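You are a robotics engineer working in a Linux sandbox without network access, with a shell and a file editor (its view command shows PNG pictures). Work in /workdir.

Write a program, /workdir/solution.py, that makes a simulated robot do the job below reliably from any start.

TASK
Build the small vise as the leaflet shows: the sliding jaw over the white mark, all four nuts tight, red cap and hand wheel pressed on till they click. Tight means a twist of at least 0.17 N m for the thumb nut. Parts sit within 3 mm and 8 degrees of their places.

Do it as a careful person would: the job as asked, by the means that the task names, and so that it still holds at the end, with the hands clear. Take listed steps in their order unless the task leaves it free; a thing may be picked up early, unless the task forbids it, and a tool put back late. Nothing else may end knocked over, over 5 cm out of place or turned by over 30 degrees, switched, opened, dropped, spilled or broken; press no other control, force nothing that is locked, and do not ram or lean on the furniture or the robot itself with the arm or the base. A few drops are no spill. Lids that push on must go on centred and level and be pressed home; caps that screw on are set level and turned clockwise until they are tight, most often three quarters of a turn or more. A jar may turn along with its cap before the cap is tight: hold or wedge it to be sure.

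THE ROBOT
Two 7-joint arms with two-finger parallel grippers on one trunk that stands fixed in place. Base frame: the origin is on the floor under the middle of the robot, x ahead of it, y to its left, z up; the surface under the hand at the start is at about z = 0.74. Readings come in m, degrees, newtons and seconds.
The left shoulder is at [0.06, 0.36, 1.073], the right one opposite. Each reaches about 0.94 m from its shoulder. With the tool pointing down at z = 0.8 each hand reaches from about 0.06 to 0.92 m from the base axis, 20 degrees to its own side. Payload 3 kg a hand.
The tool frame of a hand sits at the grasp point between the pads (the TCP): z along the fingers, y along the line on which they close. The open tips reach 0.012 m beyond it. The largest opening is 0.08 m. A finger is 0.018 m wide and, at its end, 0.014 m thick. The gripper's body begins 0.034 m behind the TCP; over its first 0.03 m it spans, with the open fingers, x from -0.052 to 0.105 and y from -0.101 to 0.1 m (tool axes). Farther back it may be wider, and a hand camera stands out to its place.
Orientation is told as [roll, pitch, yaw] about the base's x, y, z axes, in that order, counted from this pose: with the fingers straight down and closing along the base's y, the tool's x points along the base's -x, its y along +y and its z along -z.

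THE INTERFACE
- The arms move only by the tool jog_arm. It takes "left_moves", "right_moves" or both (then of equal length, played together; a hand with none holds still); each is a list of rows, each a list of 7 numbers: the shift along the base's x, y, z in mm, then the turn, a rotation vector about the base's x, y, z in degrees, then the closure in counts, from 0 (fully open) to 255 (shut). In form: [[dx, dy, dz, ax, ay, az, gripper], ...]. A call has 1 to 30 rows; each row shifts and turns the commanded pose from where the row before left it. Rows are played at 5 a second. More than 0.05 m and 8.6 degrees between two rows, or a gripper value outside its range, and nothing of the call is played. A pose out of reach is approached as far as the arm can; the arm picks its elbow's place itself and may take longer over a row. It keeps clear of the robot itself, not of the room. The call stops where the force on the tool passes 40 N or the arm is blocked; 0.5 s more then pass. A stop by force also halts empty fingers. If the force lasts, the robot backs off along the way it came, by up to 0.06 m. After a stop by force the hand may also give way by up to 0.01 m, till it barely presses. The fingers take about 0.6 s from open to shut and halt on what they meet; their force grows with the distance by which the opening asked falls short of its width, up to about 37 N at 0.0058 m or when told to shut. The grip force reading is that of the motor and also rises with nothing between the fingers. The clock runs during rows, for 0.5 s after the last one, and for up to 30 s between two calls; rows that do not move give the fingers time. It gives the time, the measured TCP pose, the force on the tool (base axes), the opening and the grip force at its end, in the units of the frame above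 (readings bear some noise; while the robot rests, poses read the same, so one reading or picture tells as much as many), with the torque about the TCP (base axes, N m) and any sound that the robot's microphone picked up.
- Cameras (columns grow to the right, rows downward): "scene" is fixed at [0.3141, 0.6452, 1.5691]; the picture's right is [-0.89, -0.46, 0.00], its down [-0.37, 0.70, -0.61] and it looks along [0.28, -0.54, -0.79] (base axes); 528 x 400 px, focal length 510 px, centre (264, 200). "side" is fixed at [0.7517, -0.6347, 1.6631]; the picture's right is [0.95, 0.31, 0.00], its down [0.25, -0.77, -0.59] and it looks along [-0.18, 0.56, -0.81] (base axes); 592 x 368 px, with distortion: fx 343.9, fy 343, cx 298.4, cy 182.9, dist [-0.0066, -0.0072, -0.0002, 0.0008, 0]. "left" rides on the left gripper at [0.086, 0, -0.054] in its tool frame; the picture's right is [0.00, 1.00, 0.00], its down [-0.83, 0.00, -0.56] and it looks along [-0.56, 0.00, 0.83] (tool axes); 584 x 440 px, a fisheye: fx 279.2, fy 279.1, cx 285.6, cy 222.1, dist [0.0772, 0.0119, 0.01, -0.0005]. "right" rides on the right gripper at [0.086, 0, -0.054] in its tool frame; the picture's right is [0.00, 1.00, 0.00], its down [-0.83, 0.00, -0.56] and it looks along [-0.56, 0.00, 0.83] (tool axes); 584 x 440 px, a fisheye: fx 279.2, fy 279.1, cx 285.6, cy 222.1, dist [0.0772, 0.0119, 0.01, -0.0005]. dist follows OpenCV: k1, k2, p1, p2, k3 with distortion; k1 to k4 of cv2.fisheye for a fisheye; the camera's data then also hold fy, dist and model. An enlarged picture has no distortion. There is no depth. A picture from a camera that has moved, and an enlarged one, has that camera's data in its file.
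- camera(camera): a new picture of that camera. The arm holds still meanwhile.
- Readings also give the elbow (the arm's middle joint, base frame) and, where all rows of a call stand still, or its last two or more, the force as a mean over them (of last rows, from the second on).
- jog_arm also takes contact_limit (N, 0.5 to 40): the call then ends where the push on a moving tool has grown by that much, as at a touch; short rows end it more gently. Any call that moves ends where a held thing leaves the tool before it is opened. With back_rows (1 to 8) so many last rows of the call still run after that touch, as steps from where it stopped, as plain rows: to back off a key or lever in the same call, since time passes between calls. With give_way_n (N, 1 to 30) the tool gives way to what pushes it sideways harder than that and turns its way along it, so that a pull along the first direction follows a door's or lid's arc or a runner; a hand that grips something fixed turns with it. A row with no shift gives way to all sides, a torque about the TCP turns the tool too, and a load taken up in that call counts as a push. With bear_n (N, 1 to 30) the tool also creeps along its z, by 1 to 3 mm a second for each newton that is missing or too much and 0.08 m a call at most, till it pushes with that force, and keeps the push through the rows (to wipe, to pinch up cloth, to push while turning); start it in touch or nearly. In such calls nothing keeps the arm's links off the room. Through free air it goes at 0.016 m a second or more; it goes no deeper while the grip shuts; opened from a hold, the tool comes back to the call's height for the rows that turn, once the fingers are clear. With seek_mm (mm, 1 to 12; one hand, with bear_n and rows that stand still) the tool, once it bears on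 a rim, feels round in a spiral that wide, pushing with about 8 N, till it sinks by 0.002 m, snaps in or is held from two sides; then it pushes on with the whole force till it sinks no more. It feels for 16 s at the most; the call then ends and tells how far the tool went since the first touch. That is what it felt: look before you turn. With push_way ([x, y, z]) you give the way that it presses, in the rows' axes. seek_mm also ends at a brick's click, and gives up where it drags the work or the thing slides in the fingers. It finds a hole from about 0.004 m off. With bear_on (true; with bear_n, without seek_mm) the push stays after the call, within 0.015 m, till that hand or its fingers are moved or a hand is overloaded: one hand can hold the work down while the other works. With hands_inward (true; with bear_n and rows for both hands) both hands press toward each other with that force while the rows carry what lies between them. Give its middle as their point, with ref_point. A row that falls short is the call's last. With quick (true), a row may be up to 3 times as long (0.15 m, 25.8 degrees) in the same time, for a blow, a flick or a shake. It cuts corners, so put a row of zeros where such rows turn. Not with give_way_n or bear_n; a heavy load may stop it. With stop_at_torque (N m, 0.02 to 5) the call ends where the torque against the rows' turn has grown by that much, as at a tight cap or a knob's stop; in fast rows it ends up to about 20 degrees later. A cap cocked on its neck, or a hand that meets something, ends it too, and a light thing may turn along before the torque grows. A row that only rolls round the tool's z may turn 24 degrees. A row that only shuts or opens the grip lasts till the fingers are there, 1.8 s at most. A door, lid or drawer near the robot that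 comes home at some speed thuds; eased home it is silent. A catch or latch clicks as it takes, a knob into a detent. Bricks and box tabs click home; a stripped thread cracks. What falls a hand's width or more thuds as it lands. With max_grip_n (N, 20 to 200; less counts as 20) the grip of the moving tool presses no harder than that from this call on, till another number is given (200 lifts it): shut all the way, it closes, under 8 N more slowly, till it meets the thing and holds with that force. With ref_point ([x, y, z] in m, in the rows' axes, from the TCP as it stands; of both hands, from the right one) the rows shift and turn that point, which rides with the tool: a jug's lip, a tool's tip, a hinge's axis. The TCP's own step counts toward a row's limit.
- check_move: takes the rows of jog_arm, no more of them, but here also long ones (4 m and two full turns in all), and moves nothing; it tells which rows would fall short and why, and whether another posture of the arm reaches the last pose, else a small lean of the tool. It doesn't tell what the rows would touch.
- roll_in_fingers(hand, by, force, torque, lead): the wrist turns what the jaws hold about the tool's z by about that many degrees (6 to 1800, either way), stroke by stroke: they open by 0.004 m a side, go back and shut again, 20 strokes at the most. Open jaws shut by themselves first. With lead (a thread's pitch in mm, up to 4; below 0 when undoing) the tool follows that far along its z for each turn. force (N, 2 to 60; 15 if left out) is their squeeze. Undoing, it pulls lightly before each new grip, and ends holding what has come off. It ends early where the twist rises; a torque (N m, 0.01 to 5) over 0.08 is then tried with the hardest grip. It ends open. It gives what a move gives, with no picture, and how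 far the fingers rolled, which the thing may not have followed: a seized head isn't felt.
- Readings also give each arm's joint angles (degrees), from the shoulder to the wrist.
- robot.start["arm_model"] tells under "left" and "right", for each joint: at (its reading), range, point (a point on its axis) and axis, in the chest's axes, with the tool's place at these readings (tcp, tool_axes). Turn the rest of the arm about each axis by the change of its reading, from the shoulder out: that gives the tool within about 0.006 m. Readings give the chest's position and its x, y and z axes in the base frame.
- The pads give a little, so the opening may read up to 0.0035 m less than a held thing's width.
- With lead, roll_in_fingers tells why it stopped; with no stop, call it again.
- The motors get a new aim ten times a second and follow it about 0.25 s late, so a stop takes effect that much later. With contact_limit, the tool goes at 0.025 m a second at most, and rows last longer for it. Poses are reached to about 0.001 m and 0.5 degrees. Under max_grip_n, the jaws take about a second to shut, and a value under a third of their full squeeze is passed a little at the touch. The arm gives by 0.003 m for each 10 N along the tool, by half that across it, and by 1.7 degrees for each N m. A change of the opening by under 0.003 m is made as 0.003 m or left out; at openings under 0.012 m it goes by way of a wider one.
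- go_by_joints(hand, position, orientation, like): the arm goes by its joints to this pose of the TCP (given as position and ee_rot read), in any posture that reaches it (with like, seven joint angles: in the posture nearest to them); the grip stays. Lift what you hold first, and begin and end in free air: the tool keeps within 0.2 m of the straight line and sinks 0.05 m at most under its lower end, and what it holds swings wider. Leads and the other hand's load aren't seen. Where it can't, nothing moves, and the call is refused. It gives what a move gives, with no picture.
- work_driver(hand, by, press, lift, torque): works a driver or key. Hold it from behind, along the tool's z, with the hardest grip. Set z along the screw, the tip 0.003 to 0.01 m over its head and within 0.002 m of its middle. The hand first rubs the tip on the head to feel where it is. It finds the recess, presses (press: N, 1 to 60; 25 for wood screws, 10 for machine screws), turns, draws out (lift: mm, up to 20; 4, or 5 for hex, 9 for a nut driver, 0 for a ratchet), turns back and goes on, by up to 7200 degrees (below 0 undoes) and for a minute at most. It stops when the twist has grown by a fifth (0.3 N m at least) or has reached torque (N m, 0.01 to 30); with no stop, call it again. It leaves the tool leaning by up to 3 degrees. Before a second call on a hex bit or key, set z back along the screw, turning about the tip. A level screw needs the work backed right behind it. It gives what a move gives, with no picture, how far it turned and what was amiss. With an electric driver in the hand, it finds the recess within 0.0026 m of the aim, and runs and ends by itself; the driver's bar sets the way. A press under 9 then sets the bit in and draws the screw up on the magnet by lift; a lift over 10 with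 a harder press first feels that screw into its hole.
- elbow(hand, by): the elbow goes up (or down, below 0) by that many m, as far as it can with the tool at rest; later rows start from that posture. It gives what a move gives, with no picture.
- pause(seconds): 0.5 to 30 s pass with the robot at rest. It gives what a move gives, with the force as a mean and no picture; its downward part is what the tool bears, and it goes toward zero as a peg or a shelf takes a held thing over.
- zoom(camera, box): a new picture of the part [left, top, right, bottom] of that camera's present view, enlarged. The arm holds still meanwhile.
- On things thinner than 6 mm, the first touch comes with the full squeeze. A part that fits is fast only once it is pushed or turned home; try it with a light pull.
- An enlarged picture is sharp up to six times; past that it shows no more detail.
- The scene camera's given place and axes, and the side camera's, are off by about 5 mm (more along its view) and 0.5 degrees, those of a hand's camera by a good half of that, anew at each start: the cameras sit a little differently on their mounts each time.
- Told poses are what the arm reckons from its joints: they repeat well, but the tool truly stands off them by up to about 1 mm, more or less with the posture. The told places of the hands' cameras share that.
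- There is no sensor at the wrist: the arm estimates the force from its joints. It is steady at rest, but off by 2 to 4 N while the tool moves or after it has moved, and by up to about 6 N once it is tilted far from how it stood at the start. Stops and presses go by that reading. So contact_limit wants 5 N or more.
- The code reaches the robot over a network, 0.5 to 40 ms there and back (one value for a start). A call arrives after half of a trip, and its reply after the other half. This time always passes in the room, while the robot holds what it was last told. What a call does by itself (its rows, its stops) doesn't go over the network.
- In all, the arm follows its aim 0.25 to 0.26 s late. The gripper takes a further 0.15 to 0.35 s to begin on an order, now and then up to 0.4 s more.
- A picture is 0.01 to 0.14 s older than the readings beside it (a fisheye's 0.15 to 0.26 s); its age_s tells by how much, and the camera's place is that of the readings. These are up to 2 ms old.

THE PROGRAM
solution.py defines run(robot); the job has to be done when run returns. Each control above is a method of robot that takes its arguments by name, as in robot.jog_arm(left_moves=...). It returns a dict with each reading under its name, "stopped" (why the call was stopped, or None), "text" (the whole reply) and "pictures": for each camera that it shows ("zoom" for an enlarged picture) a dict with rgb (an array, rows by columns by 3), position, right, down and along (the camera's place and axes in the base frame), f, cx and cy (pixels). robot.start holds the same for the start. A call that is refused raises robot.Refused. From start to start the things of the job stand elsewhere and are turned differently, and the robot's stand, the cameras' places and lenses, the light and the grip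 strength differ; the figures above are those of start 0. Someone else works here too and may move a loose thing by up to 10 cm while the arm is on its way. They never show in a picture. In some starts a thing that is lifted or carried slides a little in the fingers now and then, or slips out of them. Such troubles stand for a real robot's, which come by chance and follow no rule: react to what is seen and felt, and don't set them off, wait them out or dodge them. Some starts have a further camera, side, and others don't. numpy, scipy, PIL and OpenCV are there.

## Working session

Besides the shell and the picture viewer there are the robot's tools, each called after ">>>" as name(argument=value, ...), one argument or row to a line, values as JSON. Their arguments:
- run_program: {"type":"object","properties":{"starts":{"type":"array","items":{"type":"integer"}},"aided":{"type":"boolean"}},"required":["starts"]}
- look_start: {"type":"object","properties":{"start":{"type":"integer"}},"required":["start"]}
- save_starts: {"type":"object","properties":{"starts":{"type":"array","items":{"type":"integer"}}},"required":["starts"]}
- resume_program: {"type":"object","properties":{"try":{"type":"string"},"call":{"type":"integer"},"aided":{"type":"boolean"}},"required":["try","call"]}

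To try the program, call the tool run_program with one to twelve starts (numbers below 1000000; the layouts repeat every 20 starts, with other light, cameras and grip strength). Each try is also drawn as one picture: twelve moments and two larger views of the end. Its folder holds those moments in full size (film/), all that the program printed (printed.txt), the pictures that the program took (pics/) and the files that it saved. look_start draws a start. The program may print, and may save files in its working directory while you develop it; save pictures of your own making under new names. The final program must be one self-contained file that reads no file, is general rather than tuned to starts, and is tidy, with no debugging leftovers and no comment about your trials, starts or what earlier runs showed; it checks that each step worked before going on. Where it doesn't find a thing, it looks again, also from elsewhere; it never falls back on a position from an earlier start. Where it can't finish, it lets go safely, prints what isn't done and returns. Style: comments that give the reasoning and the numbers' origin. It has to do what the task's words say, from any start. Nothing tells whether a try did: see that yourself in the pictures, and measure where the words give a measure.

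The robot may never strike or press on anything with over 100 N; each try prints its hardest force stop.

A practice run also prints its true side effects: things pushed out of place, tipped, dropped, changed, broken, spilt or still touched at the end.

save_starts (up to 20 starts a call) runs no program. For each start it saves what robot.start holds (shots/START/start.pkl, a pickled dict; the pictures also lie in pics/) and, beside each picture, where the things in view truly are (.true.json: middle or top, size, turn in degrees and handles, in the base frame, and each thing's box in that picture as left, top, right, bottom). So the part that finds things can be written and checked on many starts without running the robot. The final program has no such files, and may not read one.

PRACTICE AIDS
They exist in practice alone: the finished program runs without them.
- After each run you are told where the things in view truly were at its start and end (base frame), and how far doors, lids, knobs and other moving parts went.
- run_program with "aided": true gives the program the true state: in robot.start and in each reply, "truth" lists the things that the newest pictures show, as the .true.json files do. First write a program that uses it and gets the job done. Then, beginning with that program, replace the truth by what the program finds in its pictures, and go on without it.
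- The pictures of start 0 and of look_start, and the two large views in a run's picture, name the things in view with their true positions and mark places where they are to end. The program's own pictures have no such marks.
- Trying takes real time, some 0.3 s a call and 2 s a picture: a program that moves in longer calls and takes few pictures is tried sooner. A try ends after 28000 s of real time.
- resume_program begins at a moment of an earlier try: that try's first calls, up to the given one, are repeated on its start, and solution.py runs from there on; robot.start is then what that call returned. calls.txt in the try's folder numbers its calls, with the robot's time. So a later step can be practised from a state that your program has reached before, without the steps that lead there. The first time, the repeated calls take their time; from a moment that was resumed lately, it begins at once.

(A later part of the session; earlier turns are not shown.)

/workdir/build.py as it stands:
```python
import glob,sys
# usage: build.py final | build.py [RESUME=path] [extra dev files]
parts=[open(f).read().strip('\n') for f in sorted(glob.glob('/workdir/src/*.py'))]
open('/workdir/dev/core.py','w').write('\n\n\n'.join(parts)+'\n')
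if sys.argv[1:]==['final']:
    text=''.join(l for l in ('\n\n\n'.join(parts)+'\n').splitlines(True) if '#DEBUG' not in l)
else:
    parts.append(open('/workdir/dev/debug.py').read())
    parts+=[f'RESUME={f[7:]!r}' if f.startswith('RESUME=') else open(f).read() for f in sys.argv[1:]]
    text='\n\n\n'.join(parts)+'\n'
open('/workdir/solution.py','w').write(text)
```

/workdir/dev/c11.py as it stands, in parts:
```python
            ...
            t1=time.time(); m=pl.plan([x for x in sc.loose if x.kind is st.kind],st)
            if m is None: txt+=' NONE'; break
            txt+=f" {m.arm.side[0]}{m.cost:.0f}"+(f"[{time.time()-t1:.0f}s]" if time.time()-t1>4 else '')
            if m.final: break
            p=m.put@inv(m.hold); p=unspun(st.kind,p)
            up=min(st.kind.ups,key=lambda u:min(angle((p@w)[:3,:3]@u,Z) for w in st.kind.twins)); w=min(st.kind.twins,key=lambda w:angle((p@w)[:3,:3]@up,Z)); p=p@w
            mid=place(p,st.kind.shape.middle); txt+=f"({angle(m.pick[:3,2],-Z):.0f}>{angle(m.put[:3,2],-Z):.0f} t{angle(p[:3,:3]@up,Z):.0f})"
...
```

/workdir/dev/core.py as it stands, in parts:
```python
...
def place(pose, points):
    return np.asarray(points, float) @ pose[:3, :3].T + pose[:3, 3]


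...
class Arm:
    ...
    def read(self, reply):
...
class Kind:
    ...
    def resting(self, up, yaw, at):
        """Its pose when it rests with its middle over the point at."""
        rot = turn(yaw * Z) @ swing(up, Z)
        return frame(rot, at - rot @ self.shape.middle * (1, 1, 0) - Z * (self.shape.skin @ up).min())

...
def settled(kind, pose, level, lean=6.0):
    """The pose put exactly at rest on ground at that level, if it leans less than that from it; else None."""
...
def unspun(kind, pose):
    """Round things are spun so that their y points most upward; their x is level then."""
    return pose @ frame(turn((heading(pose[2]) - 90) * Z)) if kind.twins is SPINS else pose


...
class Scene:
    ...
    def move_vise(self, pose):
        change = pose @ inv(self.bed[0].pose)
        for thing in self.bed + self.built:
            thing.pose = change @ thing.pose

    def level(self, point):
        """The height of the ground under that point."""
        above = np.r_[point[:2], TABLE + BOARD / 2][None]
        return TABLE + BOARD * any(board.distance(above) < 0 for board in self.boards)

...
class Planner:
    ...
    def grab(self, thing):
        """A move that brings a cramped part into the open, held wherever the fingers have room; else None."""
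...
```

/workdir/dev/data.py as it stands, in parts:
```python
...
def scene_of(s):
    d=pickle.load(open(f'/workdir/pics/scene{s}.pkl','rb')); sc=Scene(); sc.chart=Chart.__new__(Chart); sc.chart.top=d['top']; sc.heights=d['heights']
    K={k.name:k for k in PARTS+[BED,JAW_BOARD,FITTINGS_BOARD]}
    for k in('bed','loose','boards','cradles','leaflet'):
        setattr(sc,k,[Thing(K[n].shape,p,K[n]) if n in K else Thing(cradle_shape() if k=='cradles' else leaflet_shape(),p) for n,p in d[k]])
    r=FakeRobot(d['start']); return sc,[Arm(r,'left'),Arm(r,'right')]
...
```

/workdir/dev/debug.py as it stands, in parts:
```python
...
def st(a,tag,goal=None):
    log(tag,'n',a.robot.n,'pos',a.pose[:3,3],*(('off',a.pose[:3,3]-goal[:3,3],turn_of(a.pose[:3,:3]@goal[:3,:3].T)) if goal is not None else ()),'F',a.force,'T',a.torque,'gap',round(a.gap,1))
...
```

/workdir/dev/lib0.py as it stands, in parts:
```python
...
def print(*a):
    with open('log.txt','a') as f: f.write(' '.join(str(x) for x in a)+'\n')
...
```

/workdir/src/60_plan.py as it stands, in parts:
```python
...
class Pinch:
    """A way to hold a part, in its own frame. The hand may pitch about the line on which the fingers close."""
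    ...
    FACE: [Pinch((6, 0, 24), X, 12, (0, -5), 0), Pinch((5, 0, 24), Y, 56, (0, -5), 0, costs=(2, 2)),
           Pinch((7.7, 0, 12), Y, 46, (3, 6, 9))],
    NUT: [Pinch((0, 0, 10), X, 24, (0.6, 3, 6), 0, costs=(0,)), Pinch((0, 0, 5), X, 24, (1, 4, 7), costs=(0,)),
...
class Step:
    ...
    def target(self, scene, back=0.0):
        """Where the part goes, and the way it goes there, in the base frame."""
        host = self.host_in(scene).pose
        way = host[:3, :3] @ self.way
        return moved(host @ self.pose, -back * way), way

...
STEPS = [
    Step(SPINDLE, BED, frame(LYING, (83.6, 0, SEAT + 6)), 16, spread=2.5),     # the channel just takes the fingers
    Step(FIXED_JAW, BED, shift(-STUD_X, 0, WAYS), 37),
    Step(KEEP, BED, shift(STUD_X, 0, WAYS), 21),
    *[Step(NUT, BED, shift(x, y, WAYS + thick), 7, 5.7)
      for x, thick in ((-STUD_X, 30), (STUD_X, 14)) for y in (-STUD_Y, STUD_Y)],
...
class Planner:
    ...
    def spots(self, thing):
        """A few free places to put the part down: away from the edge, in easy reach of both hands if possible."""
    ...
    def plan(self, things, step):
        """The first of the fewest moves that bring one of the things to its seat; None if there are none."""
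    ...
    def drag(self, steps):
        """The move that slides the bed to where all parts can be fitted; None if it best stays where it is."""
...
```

```bash
cd /workdir && export OMP_NUM_THREADS=1 && python - <<'EOF'
s=open('dev/c11.py').read()
s=s.replace("""            if m is None: txt+=' NONE'; break
""","""            if m is None:
                x=[x for x in sc.loose if x.kind is st.kind][0]; m=pl.grab(x)
                if m is None: txt+=' NONE'; break
                txt+=f' GRAB{m.arm.side[0]}{m.cost:.0f}w{m.width:.0f}[{time.time()-t1:.0f}s]'; x.pose=m.put@inv(m.hold); r=settled(x.kind,x.pose,sc.level(x.middle),50); x.pose=unspun(x.kind,x.pose if r is None else r); continue
""")
open('dev/c11.py','w').write(s)
EOF
cd dev; (python c11.py 0 2 4 6 8 10 12 14 16 18 > /tmp/a.txt 2>&1 &  python c11.py 1 3 5 7 9 11 13 15 17 19 > /tmp/b.txt 2>&1; wait); sort -n /tmp/a.txt /tmp/b.txt | sed 's/spin/sp/; s/fixe/fx/; s/sadd/sd/; s/slid/sl/; s/whee/wh/'
```

```text
0 12s h1.0 | 5s | sp l4 | fx l3 | keep r1 | nut r1 | nut r1 | nut r1 | nut r12(9>13 t20) r4 | sd l2 | sl l1 | cap r1 | face r1 | face l4 | wh r2
1 13s h0.0 | 5s | sp l8 | fx l1 | keep l1 | nut r1 | nut r1 | nut GRABl2w26[2s] r7 | nut GRABl2w26[1s] r4 | sd l1 | sl l0 | cap r1 | face l1 | face l4 | wh r1
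2 11s h0.0 | 4s | sp l9 | fx l1 | keep r3 | nut r1 | nut r1 | nut l11 | nut r9(38>20 t10) r1 | sd l1 | sl l1 | cap r3 | face l1 | face l4 | wh r3
3 10s h1.0 | 4s | sp l6 | fx l3 | keep r2 | nut r1 | nut r2 | nut r1 | nut r1 | sd l2 | sl r2 | cap r1 | face l3 | face l4(1>0 t0) r3 | wh r1
4 20s h0.0 | 4s | sp l7 | fx l1 | keep l2 | nut r1 | nut r1 | nut r5[8s](27>10 t10) r1 | nut l15(30>50 t10) r1 | sd l1 | sl l1 | cap r1 | face l1 | face l4 | wh r1
5 38s h0.0 | 4s | sp l5 | fx l1 | keep l1 | nut r1 | nut l3 | nut l22[11s](31>40 t20) r10[5s](20>13 t10) r5 | nut l25[7s](27>40 t20) r10[5s](20>13 t10) r5 | sd l1 | sl r4 | cap r3 | face l1 | face l4 | wh r2
6 19s h0.0 | 4s | sp r5 | fx l2 | keep r5 | nut r1 | nut r6 | nut r3(10>10 t0) r1 | nut r21(19>50 t20) r9(30>3 t10) r4 | sd l2 | sl l1 | cap r1 | face l2 | face l5 | wh r1
7 15s h0.0 | 4s | sp l8 | fx r4 | keep l1 | nut r1 | nut r1 | nut r17 | nut r19(29>50 t10) r10(30>50 t10) r1 | sd l1 | sl l1 | cap r1 | face r1 | face l5 | wh r3
8 19s h0.0 | 4s | sp r4 | fx r5 | keep r3 | nut r1 | nut r2 | nut r25(18>50 t20) r13(20>17 t10) r5 | nut GRABr3w26[1s] r5 | sd l1 | sl l1 | cap r1 | face l1 | face GRABl3w57[1s] GRABl2w25[1s] GRABl2w25[1s] GRABl2w25[1s] GRABl2w25[1s] | wh r2
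9 35s h0.0 | 4s | sp r4 | fx l4 | keep l2 | nut r1 | nut r1 | nut r21 | nut r33[5s](31>50 t10) r11[4s](10>23 t10) r6 | sd r1 | sl l1 | cap r1 | face l1 | face GRABl2w57[3s] GRABl2w25[3s] GRABl2w25[4s] GRABl2w25[4s] GRABl2w25[3s] | wh r1
10 18s hinf drag l [-25.   0.] 0 c1.2 | 2s | sp l5 | fx l1 | keep GRABl9w33[1s] r1 | nut r1 | nut r1 | nut r6(3>20 t0) r1 | nut r25[4s](51>20 t20) r10(10>23 t10) l5 | sd l1 | sl l1 | cap r1 | face l1 | face l4 | wh r4
11 8s h0.0 | 4s | sp l7 | fx l4 | keep l1 | nut r1 | nut r1 | nut r1 | nut r1 | sd l1 | sl l2 | cap l3 | face l1 | face l4 | wh r1
12 11s h0.0 | 4s | sp l7 | fx l1 | keep l2 | nut r1 | nut r1 | nut l12 | nut r9(11>40 t0) r1 | sd r1 | sl l3 | cap r2 | face l1 | face l4 | wh r1
13 11s h0.0 | 4s | sp l7 | fx r5 | keep l1 | nut r1 | nut r1 | nut l10 | nut GRABr3w26[1s] r4(37>10 t0) r1 | sd l1 | sl l1 | cap r1 | face l2 | face l8 | wh r1
14 10s hinf drag r [-50. -25.] -0 c1.6 | 6s | sp l5 | fx l1 | keep r2 | nut r1 | nut r1 | nut r1 | nut r2 | sd l1 | sl l1 | cap r1 | face l6 | face l5 | wh r9
15 18s h0.0 | 3s | sp l5 | fx l1 | keep l1 | nut r1 | nut r4 | nut r12(20>17 t10) r6 | nut r26(19>50 t20) r14(10>23 t10) l7 | sd l1 | sl l1 | cap r0 | face l1 | face l5(0>0 t0) l4 | wh r6
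16 13s h1.0 | 3s | sp l4 | fx r3 | keep r1 | nut r1 | nut r1 | nut r10[4s](10>33 t0) l6 | nut r11(11>23 t10) l7 | sd l2 | sl r1 | cap r1 | face r2 | face l5 | wh r2
17 10s h0.0 | 4s | sp l5 | fx r4 | keep r3 | nut r1 | nut r1 | nut r2 | nut l10 | sd l1 | sl l1 | cap l16(40>40 t10) r1 | face l1 | face l4 | wh r1
18 12s h0.0 | 4s | sp l5 | fx l1 | keep l2 | nut r1 | nut r2 | nut l10 | nut r8(20>20 t10) l1 | sd l1 | sl l1 | cap r10(26>50 t10) l0 | face l1 | face l5 | wh r1
19 11s h0.0 | 4s | sp l5 | fx l1 | keep l2 | nut r1 | nut r1 | nut r3 | nut r9(6>20 t20) r1 | sd l1 | sl l1 | cap r1 | face l1 | face l4 | wh r1
```

```bash
cd /workdir && export OMP_NUM_THREADS=1 && python - <<'EOF'
def sub(path, old, new, count=1):
    s=open(path).read(); assert s.count(old)>=1,(path,old); open(path,'w').write(s.replace(old,new,count))
sub('src/60_plan.py','''           Pinch((7.7, 0, 12), Y, 46, (3, 6, 9))],''','''           Pinch((7.7, 0, 12), Y, 46, (3, 6, 9)), Pinch((1, 0, 12), Y, 56, (3, 6, 9))],''')
EOF
python build.py; cat > dev/c13.py <<'EOF'
# random rests of every kind in the open: how many moves, any NONE?
from data import *
import time
rng=np.random.default_rng(int(sys.argv[1]))
for s in map(int,sys.argv[2:]):
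    sc,arms=scene_of(s); pl=Planner(sc,arms)
    m=pl.drag(STEPS)
    if m: sc.move_vise(m.put@inv(m.hold))
    for st in STEPS:
        x=[x for x in sc.loose if x.kind is st.kind][0]; out=[]
        if STEPS.index(st) not in (4,5,6):
          for up in st.kind.ups:
            x.pose=unspun(x.kind,st.kind.resting(up,rng.uniform(0,360),pl.spots(x)[0])); txt=f'{np.round(up).astype(int)}'.replace(' ',''); t1=time.time()
            for k in range(5):
                m=pl.plan([x],st)
                if m is None: txt+=' NONE'; break
                txt+=f" {m.arm.side[0]}{m.cost:.0f}"
                if m.final: break
                p=m.put@inv(m.hold); r=settled(x.kind,p,sc.level(place(p,x.shape.middle)),25); x.pose=unspun(x.kind,p if r is None else r)
            out.append(txt+f' ({time.time()-t1:.0f}s)')
          print(s,st.kind.name,' | '.join(out),flush=True)
        sc.loose.remove(x); x.pose=st.target(sc)[0]; sc.built.append(x)
EOF
cd dev; (python c11.py 8 9 > /tmp/a.txt 2>&1 &  python c13.py 0 0 > /tmp/b.txt 2>&1; wait); cat /tmp/a.txt /tmp/b.txt
```

```text
8 16s h0.0 | 4s | spin r4 | fixe r5 | keep r3 | nut r1 | nut r2 | nut r25(18>50 t20) r13(20>17 t10) r5 | nut GRABr3w26[1s] r5 | sadd l1 | slid l1 | cap r1 | face l1 | face l17(49>40 t0) l4 | whee r2
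9 34s h0.0 | 4s | spin r4 | fixe l4 | keep l2 | nut r1 | nut r1 | nut r21 | nut r33[5s](31>50 t10) r11(10>23 t10) r6 | sadd r1 | slid l1 | cap r1 | face l1 | face GRABl2w57[3s] GRABl2w25[4s] GRABl2w25[4s] GRABl2w25[4s] GRABl2w25[4s] | whee r1
0 spindle [010] l4 (0s)
0 fixed jaw [001] r1 (0s) | [00-1] r17 r8 (1s) | [100] l19 l8 (1s) | [-100] l16 r8 (1s) | [010] l9 (0s) | [0-10] r10 r1 (1s)
0 keep [001] r1 (0s) | [100] r14 l7 (2s) | [010] l8 (0s)
0 nut [001] r1 (0s) | [011] r6 r1 (2s) | [010] r11 r4 (2s) | [00-1] r19 r10 r1 (5s)
0 saddle [001] l1 (0s) | [100] r7 l1 (2s) | [-100] l7 l1 (2s) | [010] l7 r1 (2s) | [0-10] l7 r1 (2s)
0 sliding jaw [001] l1 (0s) | [00-1] l15 r9 (2s) | [100] l19 l10 (2s) | [-100] l19 l8 (2s) | [010] r9 r1 (1s) | [0-10] l6 r1 (1s)
0 cap [001] r0 (0s) | [010] r10 r1 (3s) | [00-1] r17 r8 r1 (6s)
0 face [001] r1 (0s) | [100] NONE (3s) | [-100] r8 r1 (1s)
0 face [001] r4 (0s) | [100] NONE (3s) | [-100] r13 r4 (1s)
0 wheel [010] l1 (0s) | [00-1] NONE (1s) | [011] l4 (0s)
```

```bash
cd /workdir; ls; wc -l src/*; cat build.py
```

```text
build.py
dev
mont.py
pics
runs
shots
solution.py
src
start0
tab.py
tr.sh
   13 src/00_head.py
  252 src/10_geometry.py
  146 src/20_shapes.py
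  207 src/30_vision.py
  202 src/40_arm.py
  297 src/50_scene.py
  337 src/60_plan.py
  377 src/70_job.py
 1831 total
import glob,sys
# usage: build.py final | build.py [RESUME=path] [extra dev files]
parts=[open(f).read().strip('\n') for f in sorted(glob.glob('/workdir/src/*.py'))]
open('/workdir/dev/core.py','w').write('\n\n\n'.join(parts)+'\n')
if sys.argv[1:]==['final']:
    text=''.join(l for l in ('\n\n\n'.join(parts)+'\n').splitlines(True) if '#DEBUG' not in l)
else:
    parts.append(open('/workdir/dev/debug.py').read())
    parts+=[f'RESUME={f[7:]!r}' if f.startswith('RESUME=') else open(f).read() for f in sys.argv[1:]]
    text='\n\n\n'.join(parts)+'\n'
open('/workdir/solution.py','w').write(text)
```

```bash
cd /workdir; cat src/00_head.py src/10*.py src/20*.py
```

```text
"""Builds the small vise in the order of its leaflet.

Every thing is found by fitting a model of its edges to pictures of the hand cameras.
"""
from copy import copy
from dataclasses import dataclass, field, replace
from functools import cached_property, lru_cache
from operator import itemgetter

import cv2
import numpy as np
from numpy.linalg import inv, norm
from scipy.spatial.transform import Rotation
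# ---------------------------------------------------------------------------------------------
# Geometry. Lengths are in mm, angles in degrees, poses are 4 x 4 matrices.
# ---------------------------------------------------------------------------------------------

X, Y, Z = np.eye(3)


def frame(rot=None, at=(0, 0, 0)):
    pose = np.eye(4)
    if rot is not None:
        pose[:3, :3] = rot
    pose[:3, 3] = at
    return pose


def shift(x=0.0, y=0.0, z=0.0):
    return frame(None, (x, y, z))


def moved(poses, by):
    """The pose, or each of many, shifted along the base's axes."""
    poses = np.array(poses, float)
    poses[..., :3, 3] += by
    return poses


def turn(vector):
    return Rotation.from_rotvec(np.asarray(vector, float), degrees=True).as_matrix()


def turn_of(rot):
    return Rotation.from_matrix(rot).as_rotvec(degrees=True)


def unit(v):
    return v / (norm(v, axis=-1, keepdims=True) + 1e-12)


def angle(a, b):
    return float(np.degrees(np.arccos(np.clip(unit(a) @ unit(b), -1, 1))))


def wrap(degrees):
    return (degrees + 180) % 360 - 180


def swing(a, b):
    """The smallest turn that takes direction a to direction b."""
    axis = np.cross(a, b)
    if norm(axis) < 1e-9:
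        axis = np.cross(a, X if abs(a[0]) < 0.9 else Y)
    return turn(unit(axis) * angle(a, b))


def heading(v):
    return np.degrees(np.arctan2(v[..., 1], v[..., 0]))


def yaw_of(rot):
    """The turn about z that is left when a rotation's lean is taken away."""
    return np.degrees(np.arctan2(rot[..., 1, 0] - rot[..., 0, 1], rot[..., 0, 0] + rot[..., 1, 1]))


def place(pose, points):
    return np.asarray(points, float) @ pose[:3, :3].T + pose[:3, 3]


def unplace(pose, points):
    return (np.asarray(points, float) - pose[:3, 3]) @ pose[:3, :3]


def place_each(poses, points):
    return points @ poses[:, :3, :3].transpose(0, 2, 1) + poses[:, None, :3, 3]


def grid(*axes):
    return np.stack(np.meshgrid(*axes, indexing="ij"), -1).reshape(-1, len(axes))


def sphere(count):
    """Evenly spread directions (a Fibonacci spiral)."""
    k = np.arange(count) + 0.5
    z, a = 1 - 2 * k / count, k * np.pi * (3 - 5 ** 0.5)
    return np.c_[np.sqrt(1 - z * z) * np.cos(a), np.sqrt(1 - z * z) * np.sin(a), z]


class Shape:
    """A rigid thing: boxes and upright rods for its bulk, lines and rings for what a camera sees."""

    def __init__(self, step=2.0):
        self.step = step                                      # between the points of an edge
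        self.boxes, self.rods = np.zeros((0, 2, 3)), np.zeros((0, 5))
        self.points, self.tangents = np.zeros((0, 3)), np.zeros((0, 3))
        self.outlined = []                                    # rods whose flanks show as edges

    def box(self, x, y, z):
        self.boxes = np.r_[self.boxes, [np.sort([x, y, z]).T]]
        return self

    def rod(self, radius, z, at=(0, 0), outline=True):
        self.rods = np.r_[self.rods, [[*at, radius, *z]]]
        if outline:
            self.outlined.append((*at, radius, *z))
        return self

    def _spread(self, length):
        count = max(1, round(length / self.step))
        return (np.arange(count)[:, None] + 0.5) / count

    def line(self, *corners):
        for a, b in zip(np.array(corners[:-1], float), np.array(corners[1:], float)):
            points = a + self._spread(norm(b - a)) * (b - a)
            self.points = np.r_[self.points, points]
            self.tangents = np.r_[self.tangents, np.tile(unit(b - a), (len(points), 1))]
        return self

    def loop(self, corners, z):
        return self.line(*[(x, y, z) for x, y in list(corners) + [corners[0]]])

    def uprights(self, corners, z):
        for x, y in corners:
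            self.line((x, y, z[0]), (x, y, z[1]))
        return self

    def prism(self, corners, z):
        return self.loop(corners, z[0]).loop(corners, z[1]).uprights(corners, z)

    def ring(self, radius, z, at=(0, 0), count=12):
        a = 2 * np.pi * self._spread(max(2 * np.pi * radius, count * self.step))
        self.points = np.r_[self.points, np.c_[radius * np.cos(a), radius * np.sin(a), 0 * a] + [*at, z]]
        self.tangents = np.r_[self.tangents, np.c_[-np.sin(a), np.cos(a), 0 * a]]
        return self

    def edges(self, eye):
        """Points and directions of the edges that show from eye (in the shape's own frame)."""
        points, tangents = [self.points], [self.tangents]
        for x, y, radius, z0, z1 in self.outlined:
            away = eye[:2] - (x, y)
            if norm(away) > 0.25 * norm(eye):                 # seen end-on, a flank is no edge
                z = z0 + self._spread(z1 - z0) * (z1 - z0)
                for side in (-1, 1):
                    a = np.arctan2(away[1], away[0]) + side * np.arccos(min(1, radius / norm(away)))
                    points.append(np.c_[0 * z + x + radius * np.cos(a), 0 * z + y + radius * np.sin(a), z])
                    tangents.append(np.tile(Z, (len(z), 1)))
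        points, tangents = np.vstack(points), np.vstack(tangents)
        shown = ~self.hides(points, eye, -0.25)
        shown &= np.abs(np.sum(unit(eye - points) * tangents, 1)) < 0.95
        return points[shown], tangents[shown]

    @lru_cache(maxsize=4000)
    def sketch(self, *way):
        """Some 80 points of the edges that show from afar that way, with their directions."""
        points, tangents = self.edges(self.middle + 350 * unit(np.array(way, float)))
        picked = np.int32(np.linspace(0, len(points) - 1, 80))
        return np.float32([points[picked], tangents[picked]])

    def hides(self, points, eye, grow):
        """Which points' lines of sight pass through the bulk, grown by so much."""
        ray = eye - points + 1e-9
        hidden = np.zeros(len(points), bool)
        if len(self.boxes):
            a = (self.boxes[:, None, 0] - grow - points) / ray
            b = (self.boxes[:, None, 1] + grow - points) / ray
            first, last = np.minimum(a, b).max(2), np.maximum(a, b).min(2)
            hidden |= (np.maximum(first, 0) < np.minimum(last, 1)).any(0)
        if len(self.rods):
            off = points[:, :2] - self.rods[:, None, :2]
            qa, qb = np.sum(ray[:, :2] ** 2, 1), np.sum(off * ray[:, :2], 2)
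            root = qb ** 2 - qa * (np.sum(off ** 2, 2) - (self.rods[:, 2:3] + grow) ** 2)
            root = np.sqrt(np.maximum(root, 0))
            a = (self.rods[:, 3:4] - grow - points[:, 2]) / ray[:, 2]
            b = (self.rods[:, 4:5] + grow - points[:, 2]) / ray[:, 2]
            first = np.maximum(np.maximum((-qb - root) / qa, np.minimum(a, b)), 0)
            hidden |= (first < np.minimum(np.minimum((-qb + root) / qa, np.maximum(a, b)), 1)).any(0)
        return hidden

    def distance(self, points):
        """Signed distance of points from the bulk; beside edges it comes out a little short."""
        x, y, z = np.float32(points).T.copy()
        best = np.full(x.shape, np.inf, np.float32)
        for (x0, y0, z0), (x1, y1, z1) in self.boxes.tolist():
            level = np.maximum(np.maximum(x0 - x, x - x1), np.maximum(y0 - y, y - y1))
            best = np.minimum(best, np.maximum(level, np.maximum(z0 - z, z - z1)))
        for cx, cy, radius, z0, z1 in self.rods.tolist():
            level = np.sqrt((x - cx) ** 2 + (y - cy) ** 2) - radius
            best = np.minimum(best, np.maximum(level, np.maximum(z0 - z, z - z1)))
        return best.T

    def surface(self, step):
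        """Points about so far apart all over the bulk's outside."""
        def ticks(a, b):
            return np.linspace(a, b, int(np.ceil((b - a) / step)) + 1)

        points = [grid(*[ticks(a, b) for a, b in box.T]) for box in self.boxes]
        for x, y, radius, z0, z1 in self.rods:
            for r in ticks(0, radius):
                a, z = grid(np.linspace(0, 2 * np.pi, 4 * int(1 + 1.6 * r / step), endpoint=False), ticks(z0, z1)).T
                points.append(np.c_[x + r * np.cos(a), y + r * np.sin(a), z])
        points = np.unique(np.vstack(points).round(3), axis=0)
        return points[self.distance(points) > -0.01]

    @cached_property
    def skin(self):
        return self.surface(2 * self.step) if len(self.boxes) + len(self.rods) else self.points

    @cached_property
    def tips(self):
        """Points along the edges of its boxes and the rims of its rods: where it would touch a flat thing."""
        ring = np.array([turn(a * Z) @ X for a in range(0, 360, 30)])
        points = [radius * ring + (x, y, z) for x, y, radius, *ends in self.rods for z in ends]
        for box in self.boxes:
            for k in range(3):
                ticks = np.linspace(*box[:, k], int(2 + np.sqrt(np.ptp(box[:, k])) / 2.5))
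                points.append(grid(*[ticks if i == k else box[:, i] for i in range(3)]))
        return np.unique(np.vstack(points), axis=0)

    @cached_property
    def middle(self):
        return (self.skin.min(0) + self.skin.max(0)) / 2

    @cached_property
    def corners(self):
        return grid(*np.c_[self.skin.min(0), self.skin.max(0)])

    @cached_property
    def radius(self):
        return norm(self.skin - self.middle, axis=1).max()


class Group(Shape):
    """Shapes that move as one; members are pairs of a shape and its pose in the group."""

    def __init__(self, members):
        super().__init__()
        self.members = members
        self.skin = np.vstack([place(pose, shape.skin) for shape, pose in members])

    def edges(self, eye):
        found = [(pose, *shape.edges(unplace(pose, eye))) for shape, pose in self.members]
        points = np.vstack([place(pose, points) for pose, points, _ in found])
        tangents = np.vstack([tangents @ pose[:3, :3].T for pose, _, tangents in found])
        hidden = np.any([shape.hides(unplace(pose, points), unplace(pose, eye), -1.0) for shape, pose in self.members], 0)
        return points[~hidden], tangents[~hidden]


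def oblong(x, y):
    return [(-x, -y), (x, -y), (x, y), (-x, y)]


def mirrored(half):
    """A closed outline from its half on the +y side."""
    return list(half) + [(x, -y) for x, y in half[::-1]]
# ---------------------------------------------------------------------------------------------
# The things' shapes. Their sizes were measured in close-up pictures, to about 0.2 mm.
# ---------------------------------------------------------------------------------------------

TABLE = 740.0        # the top's height, as the task tells it
BOARD = 16.0         # the boards' thickness
WAYS = 42.0          # the bed's top above the table
STUD_X, STUD_Y = 84.0, 26.0
SEAT = 29.2          # the floor of the spindle's two seats
MARK = 24.0          # the tip of the white mark on the bed's flank, from the bed's middle


def bed_shape():
    """Origin under its middle, x towards the short studs."""
    top, floor = 41.3, 12.2
    s = Shape(3.0).box((-100, 100), (-42, 42), (0, floor)).box((-100, -82.5), (-42, 42), (0, top))
    s.box((-100, -66.4), (-42, 42), (0, SEAT)).box((67.1, 100), (-42, 42), (0, SEAT))
    s.loop(oblong(100, 41.8), 1.5).uprights(oblong(100, 41.8), (1.5, top))
    for k in (-1, 1):
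        s.box((-100, 100), (22 * k, 42 * k), (0, top)).box((67.1, 100), (11.3 * k, 42 * k), (0, top))
        for x in ((-100, -66.4), (67.1, 78.6), (88.7, 100)):
            s.box(x, (7.1 * k, 42 * k), (0, top))
        s.loop([(-99.8, 23.1 * k), (99.8, 23.1 * k), (99.8, 41.2 * k), (-99.8, 41.2 * k)], WAYS)
        for rim in ([(-100, 23), (-100, 0)], [(-66.4, 22), (-66.4, 7.1), (-82.5, 7.1), (-82.5, 0)],
                    [(67.1, 22), (67.1, 7.1), (78.6, 7.1), (78.6, 11.3), (88.7, 11.3), (88.7, 7.1),
                     (100, 7.1), (100, 23)]):
            s.line(*[(x, y * k, top) for x, y in rim])
        for x, tip in ((-STUD_X, 79), (STUD_X, 63)):
            s.rod(2.9, (top, tip - 0.6), (x, STUD_Y * k)).ring(2.5, tip, (x, STUD_Y * k))
    return s


def spindle_shape():
    """Origin in the collar, z towards the stub."""
    s = Shape(6.0).rod(6, (-163.5, -148)).rod(5.4, (-148, -19)).rod(6, (-19, 29))
    s.rod(10, (-4, 4)).rod(3.9, (29, 47.5))
    for radius, z in ((6, -163.5), (5.8, -148), (5.8, -19), (10, -4), (10, 4), (6, 29), (3.9, 47.5)):
        s.ring(radius, z, count=24)
    return s


def cradle_shape():
    """The two cradles on the jaw board, in the frame of the spindle that lies in them."""
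    return Shape(2.0).box((-12, 12), (-14, 0), (-133, -122)).box((-12, 12), (-14, 0), (-23, -12))


def jaw_shape(back, front, holes, bore):
    """Origin under the holes, x towards the T-slot, which is 8 deep behind lips of 3."""
    s = Shape(2.5).box((back, front - 8), (-40, 40), (0, 30)).box((back, front), (-40, 40), (0, 6))
    corners = mirrored([(back, 40), (front, 40)])
    s.loop(corners, 0).uprights(corners, (0, 30))
    s.loop(mirrored([(back, 40), (front, 40), (front, 23.7), (front - 3, 23.7), (front - 3, 28.6),
                     (front - 8, 28.6)]), 30)
    s.line((front, -23.7, 30), (front, -23.7, 6), (front, 23.7, 6), (front, 23.7, 30))
    for k in (-1, 1):
        s.box((back, front), (28.6 * k, 40 * k), (0, 30)).box((front - 3, front), (23.7 * k, 40 * k), (0, 30))
    for y in holes:
        s.ring(bore, 30, (0, y)).ring(bore, 0, (0, y))
    return s


def keep_shape():
    s = Shape(2.5).box((-16, 16), (-40, 40), (0, 14)).prism(oblong(15.9, 40), (0, 14))
    for y in (-STUD_Y, STUD_Y):
        s.ring(3.8, 14, (0, y)).ring(3.8, 0, (0, y))
    return s


def saddle_shape():
    """Origin under the post, its slot along x."""
    s = Shape(2.0).box((-13, 13), (-21.5, 21.5), (25.5, 32.4)).box((-11.8, 11.8), (-20.3, 20.3), (25.5, 33.6))
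    s.rod(6, (33.6, 64.5)).ring(6, 33.6).ring(6, 64.5).ring(4.5, 66)
    s.loop(oblong(13, 21.5), 32.4).loop(oblong(11.8, 20.3), 33.6)
    for k in (-1, 1):
        s.box((-13, 13), (6.4 * k, 21.5 * k), (0, 32.4)).line((-13, 21.5 * k, 0.8), (13, 21.5 * k, 0.8))
        s.line(*[(13 * k, y, z) for y, z in ((-21.5, 32.4), (-21.5, 0.8), (-6.4, 0.8), (-6.4, 25.5),
                                             (6.4, 25.5), (6.4, 0.8), (21.5, 0.8), (21.5, 32.4))])
    return s


def face_shape():
    """Origin under the back of the flange, x towards the side that grips."""
    s = Shape(2.0).box((0, 3.5), (-28, 28), (0, 24)).box((0, 11.9), (-23, 23), (0, 24))
    return s.prism(mirrored([(0, 28), (3.5, 28), (3.5, 23), (11.9, 23)]), (0, 24))


def nut_shape():
    """Origin under the hub."""
    s = Shape(1.5).rod(11.8, (5, 15), outline=False).rod(7.3, (0, 5))
    s.outlined.append((0, 0, 12.4, 5, 15))                    # the knurl's ridges stand out
    for radius, z in ((11.8, 15.2), (11.8, 5), (7.5, 5), (7, 0), (4.05, 15.2), (4.05, 0)):
        s.ring(radius, z)
    return s


def cap_shape():
    """Origin in its mouth."""
    s = Shape(1.5).rod(11, (0, 12)).rod(9, (0, 14), outline=False)
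    return s.ring(11, 0).ring(11, 12).ring(9, 14).ring(6.5, 0)


def wheel_shape():
    """Origin in the mouth of the hub."""
    s = Shape(2.5).rod(26.7, (13.5, 24.5)).rod(25.2, (12, 26), outline=False).rod(9.5, (0, 12))
    for radius, z in ((26.7, 13.5), (26.7, 24.5), (25.2, 12), (25.2, 26), (9.5, 0), (9.5, 12), (5, 0), (9, 26)):
        s.ring(radius, z)
    return s


def board_shape(x, y):
    return Shape(5.0).box((-x, x), (-y, y), (0, BOARD)).prism(oblong(x, y), (0, BOARD))


def leaflet_shape():
    """An A3 card with its stand behind it. Origin in its lower edge, z up its slant."""
    return Shape(10.0).box((-6, 240), (-217, 217), (0, 303))


@lru_cache(maxsize=None)
def hand_shape(gap, whole=True):
    """The hand in its tool frame, from the task's figures and side views of it.

    Less than whole, it is just what the hand's own camera sees."""
    s = Shape(4.0).box((-20, 20), (-102, 102), (-100, -34))
    for k in (-1, 1):
        for width, thick, z in ((9.2, 14.5, (-7, 12)), (10, 19, (-15, -7)), (10.5, 23, (-23, -15)),
                                (10.5, 27, (-34, -23))):
            s.box((-width, width), (k * gap / 2, k * (gap / 2 + thick)), z)
    if whole:
        s.box((-52, -20), (-17, 17), (-100, -47)).box((66, 106), (-22, 22), (-100, -47))
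        s.box((-32, 90), (-32, 32), (-125, -70)).box((-45, 45), (-90, 90), (-170, -100))
        s.rod(95, (-300, -170))
    return s


def finger_edges(gap):
    """The lines of the fingers and of the hand's body that show well in its camera."""
    s = Shape(3.0).line((18, -45, -36.1), (18, 45, -36.1))
    s.step = 1.0                                              # the one long line is not to outvote the fingers
    for a, b in (((9.55, 1.5, 8.67), (9.71, 13.0, 8.75)), ((9.55, 9.46, 7.5), (9.67, 9.41, -6.0)),
                 ((8.5, 8.05, -6.83), (-6.0, 7.99, -6.91)), ((-7.07, 7.3, -6.97), (-6.98, 1.0, -6.83)),
                 ((9.33, 14.44, 7.0), (9.6, 14.39, -6.0)), ((9.77, 14.0, -6.88), (9.9, 10.0, -6.97)),
                 ((-8.32, 8.86, -8.32), (-9.49, 16.43, -21.38))):
        for k in (-1, 1):
            s.line(*[(x, k * (y + gap / 2), z) for x, y, z in (a, b)])
    return s
```

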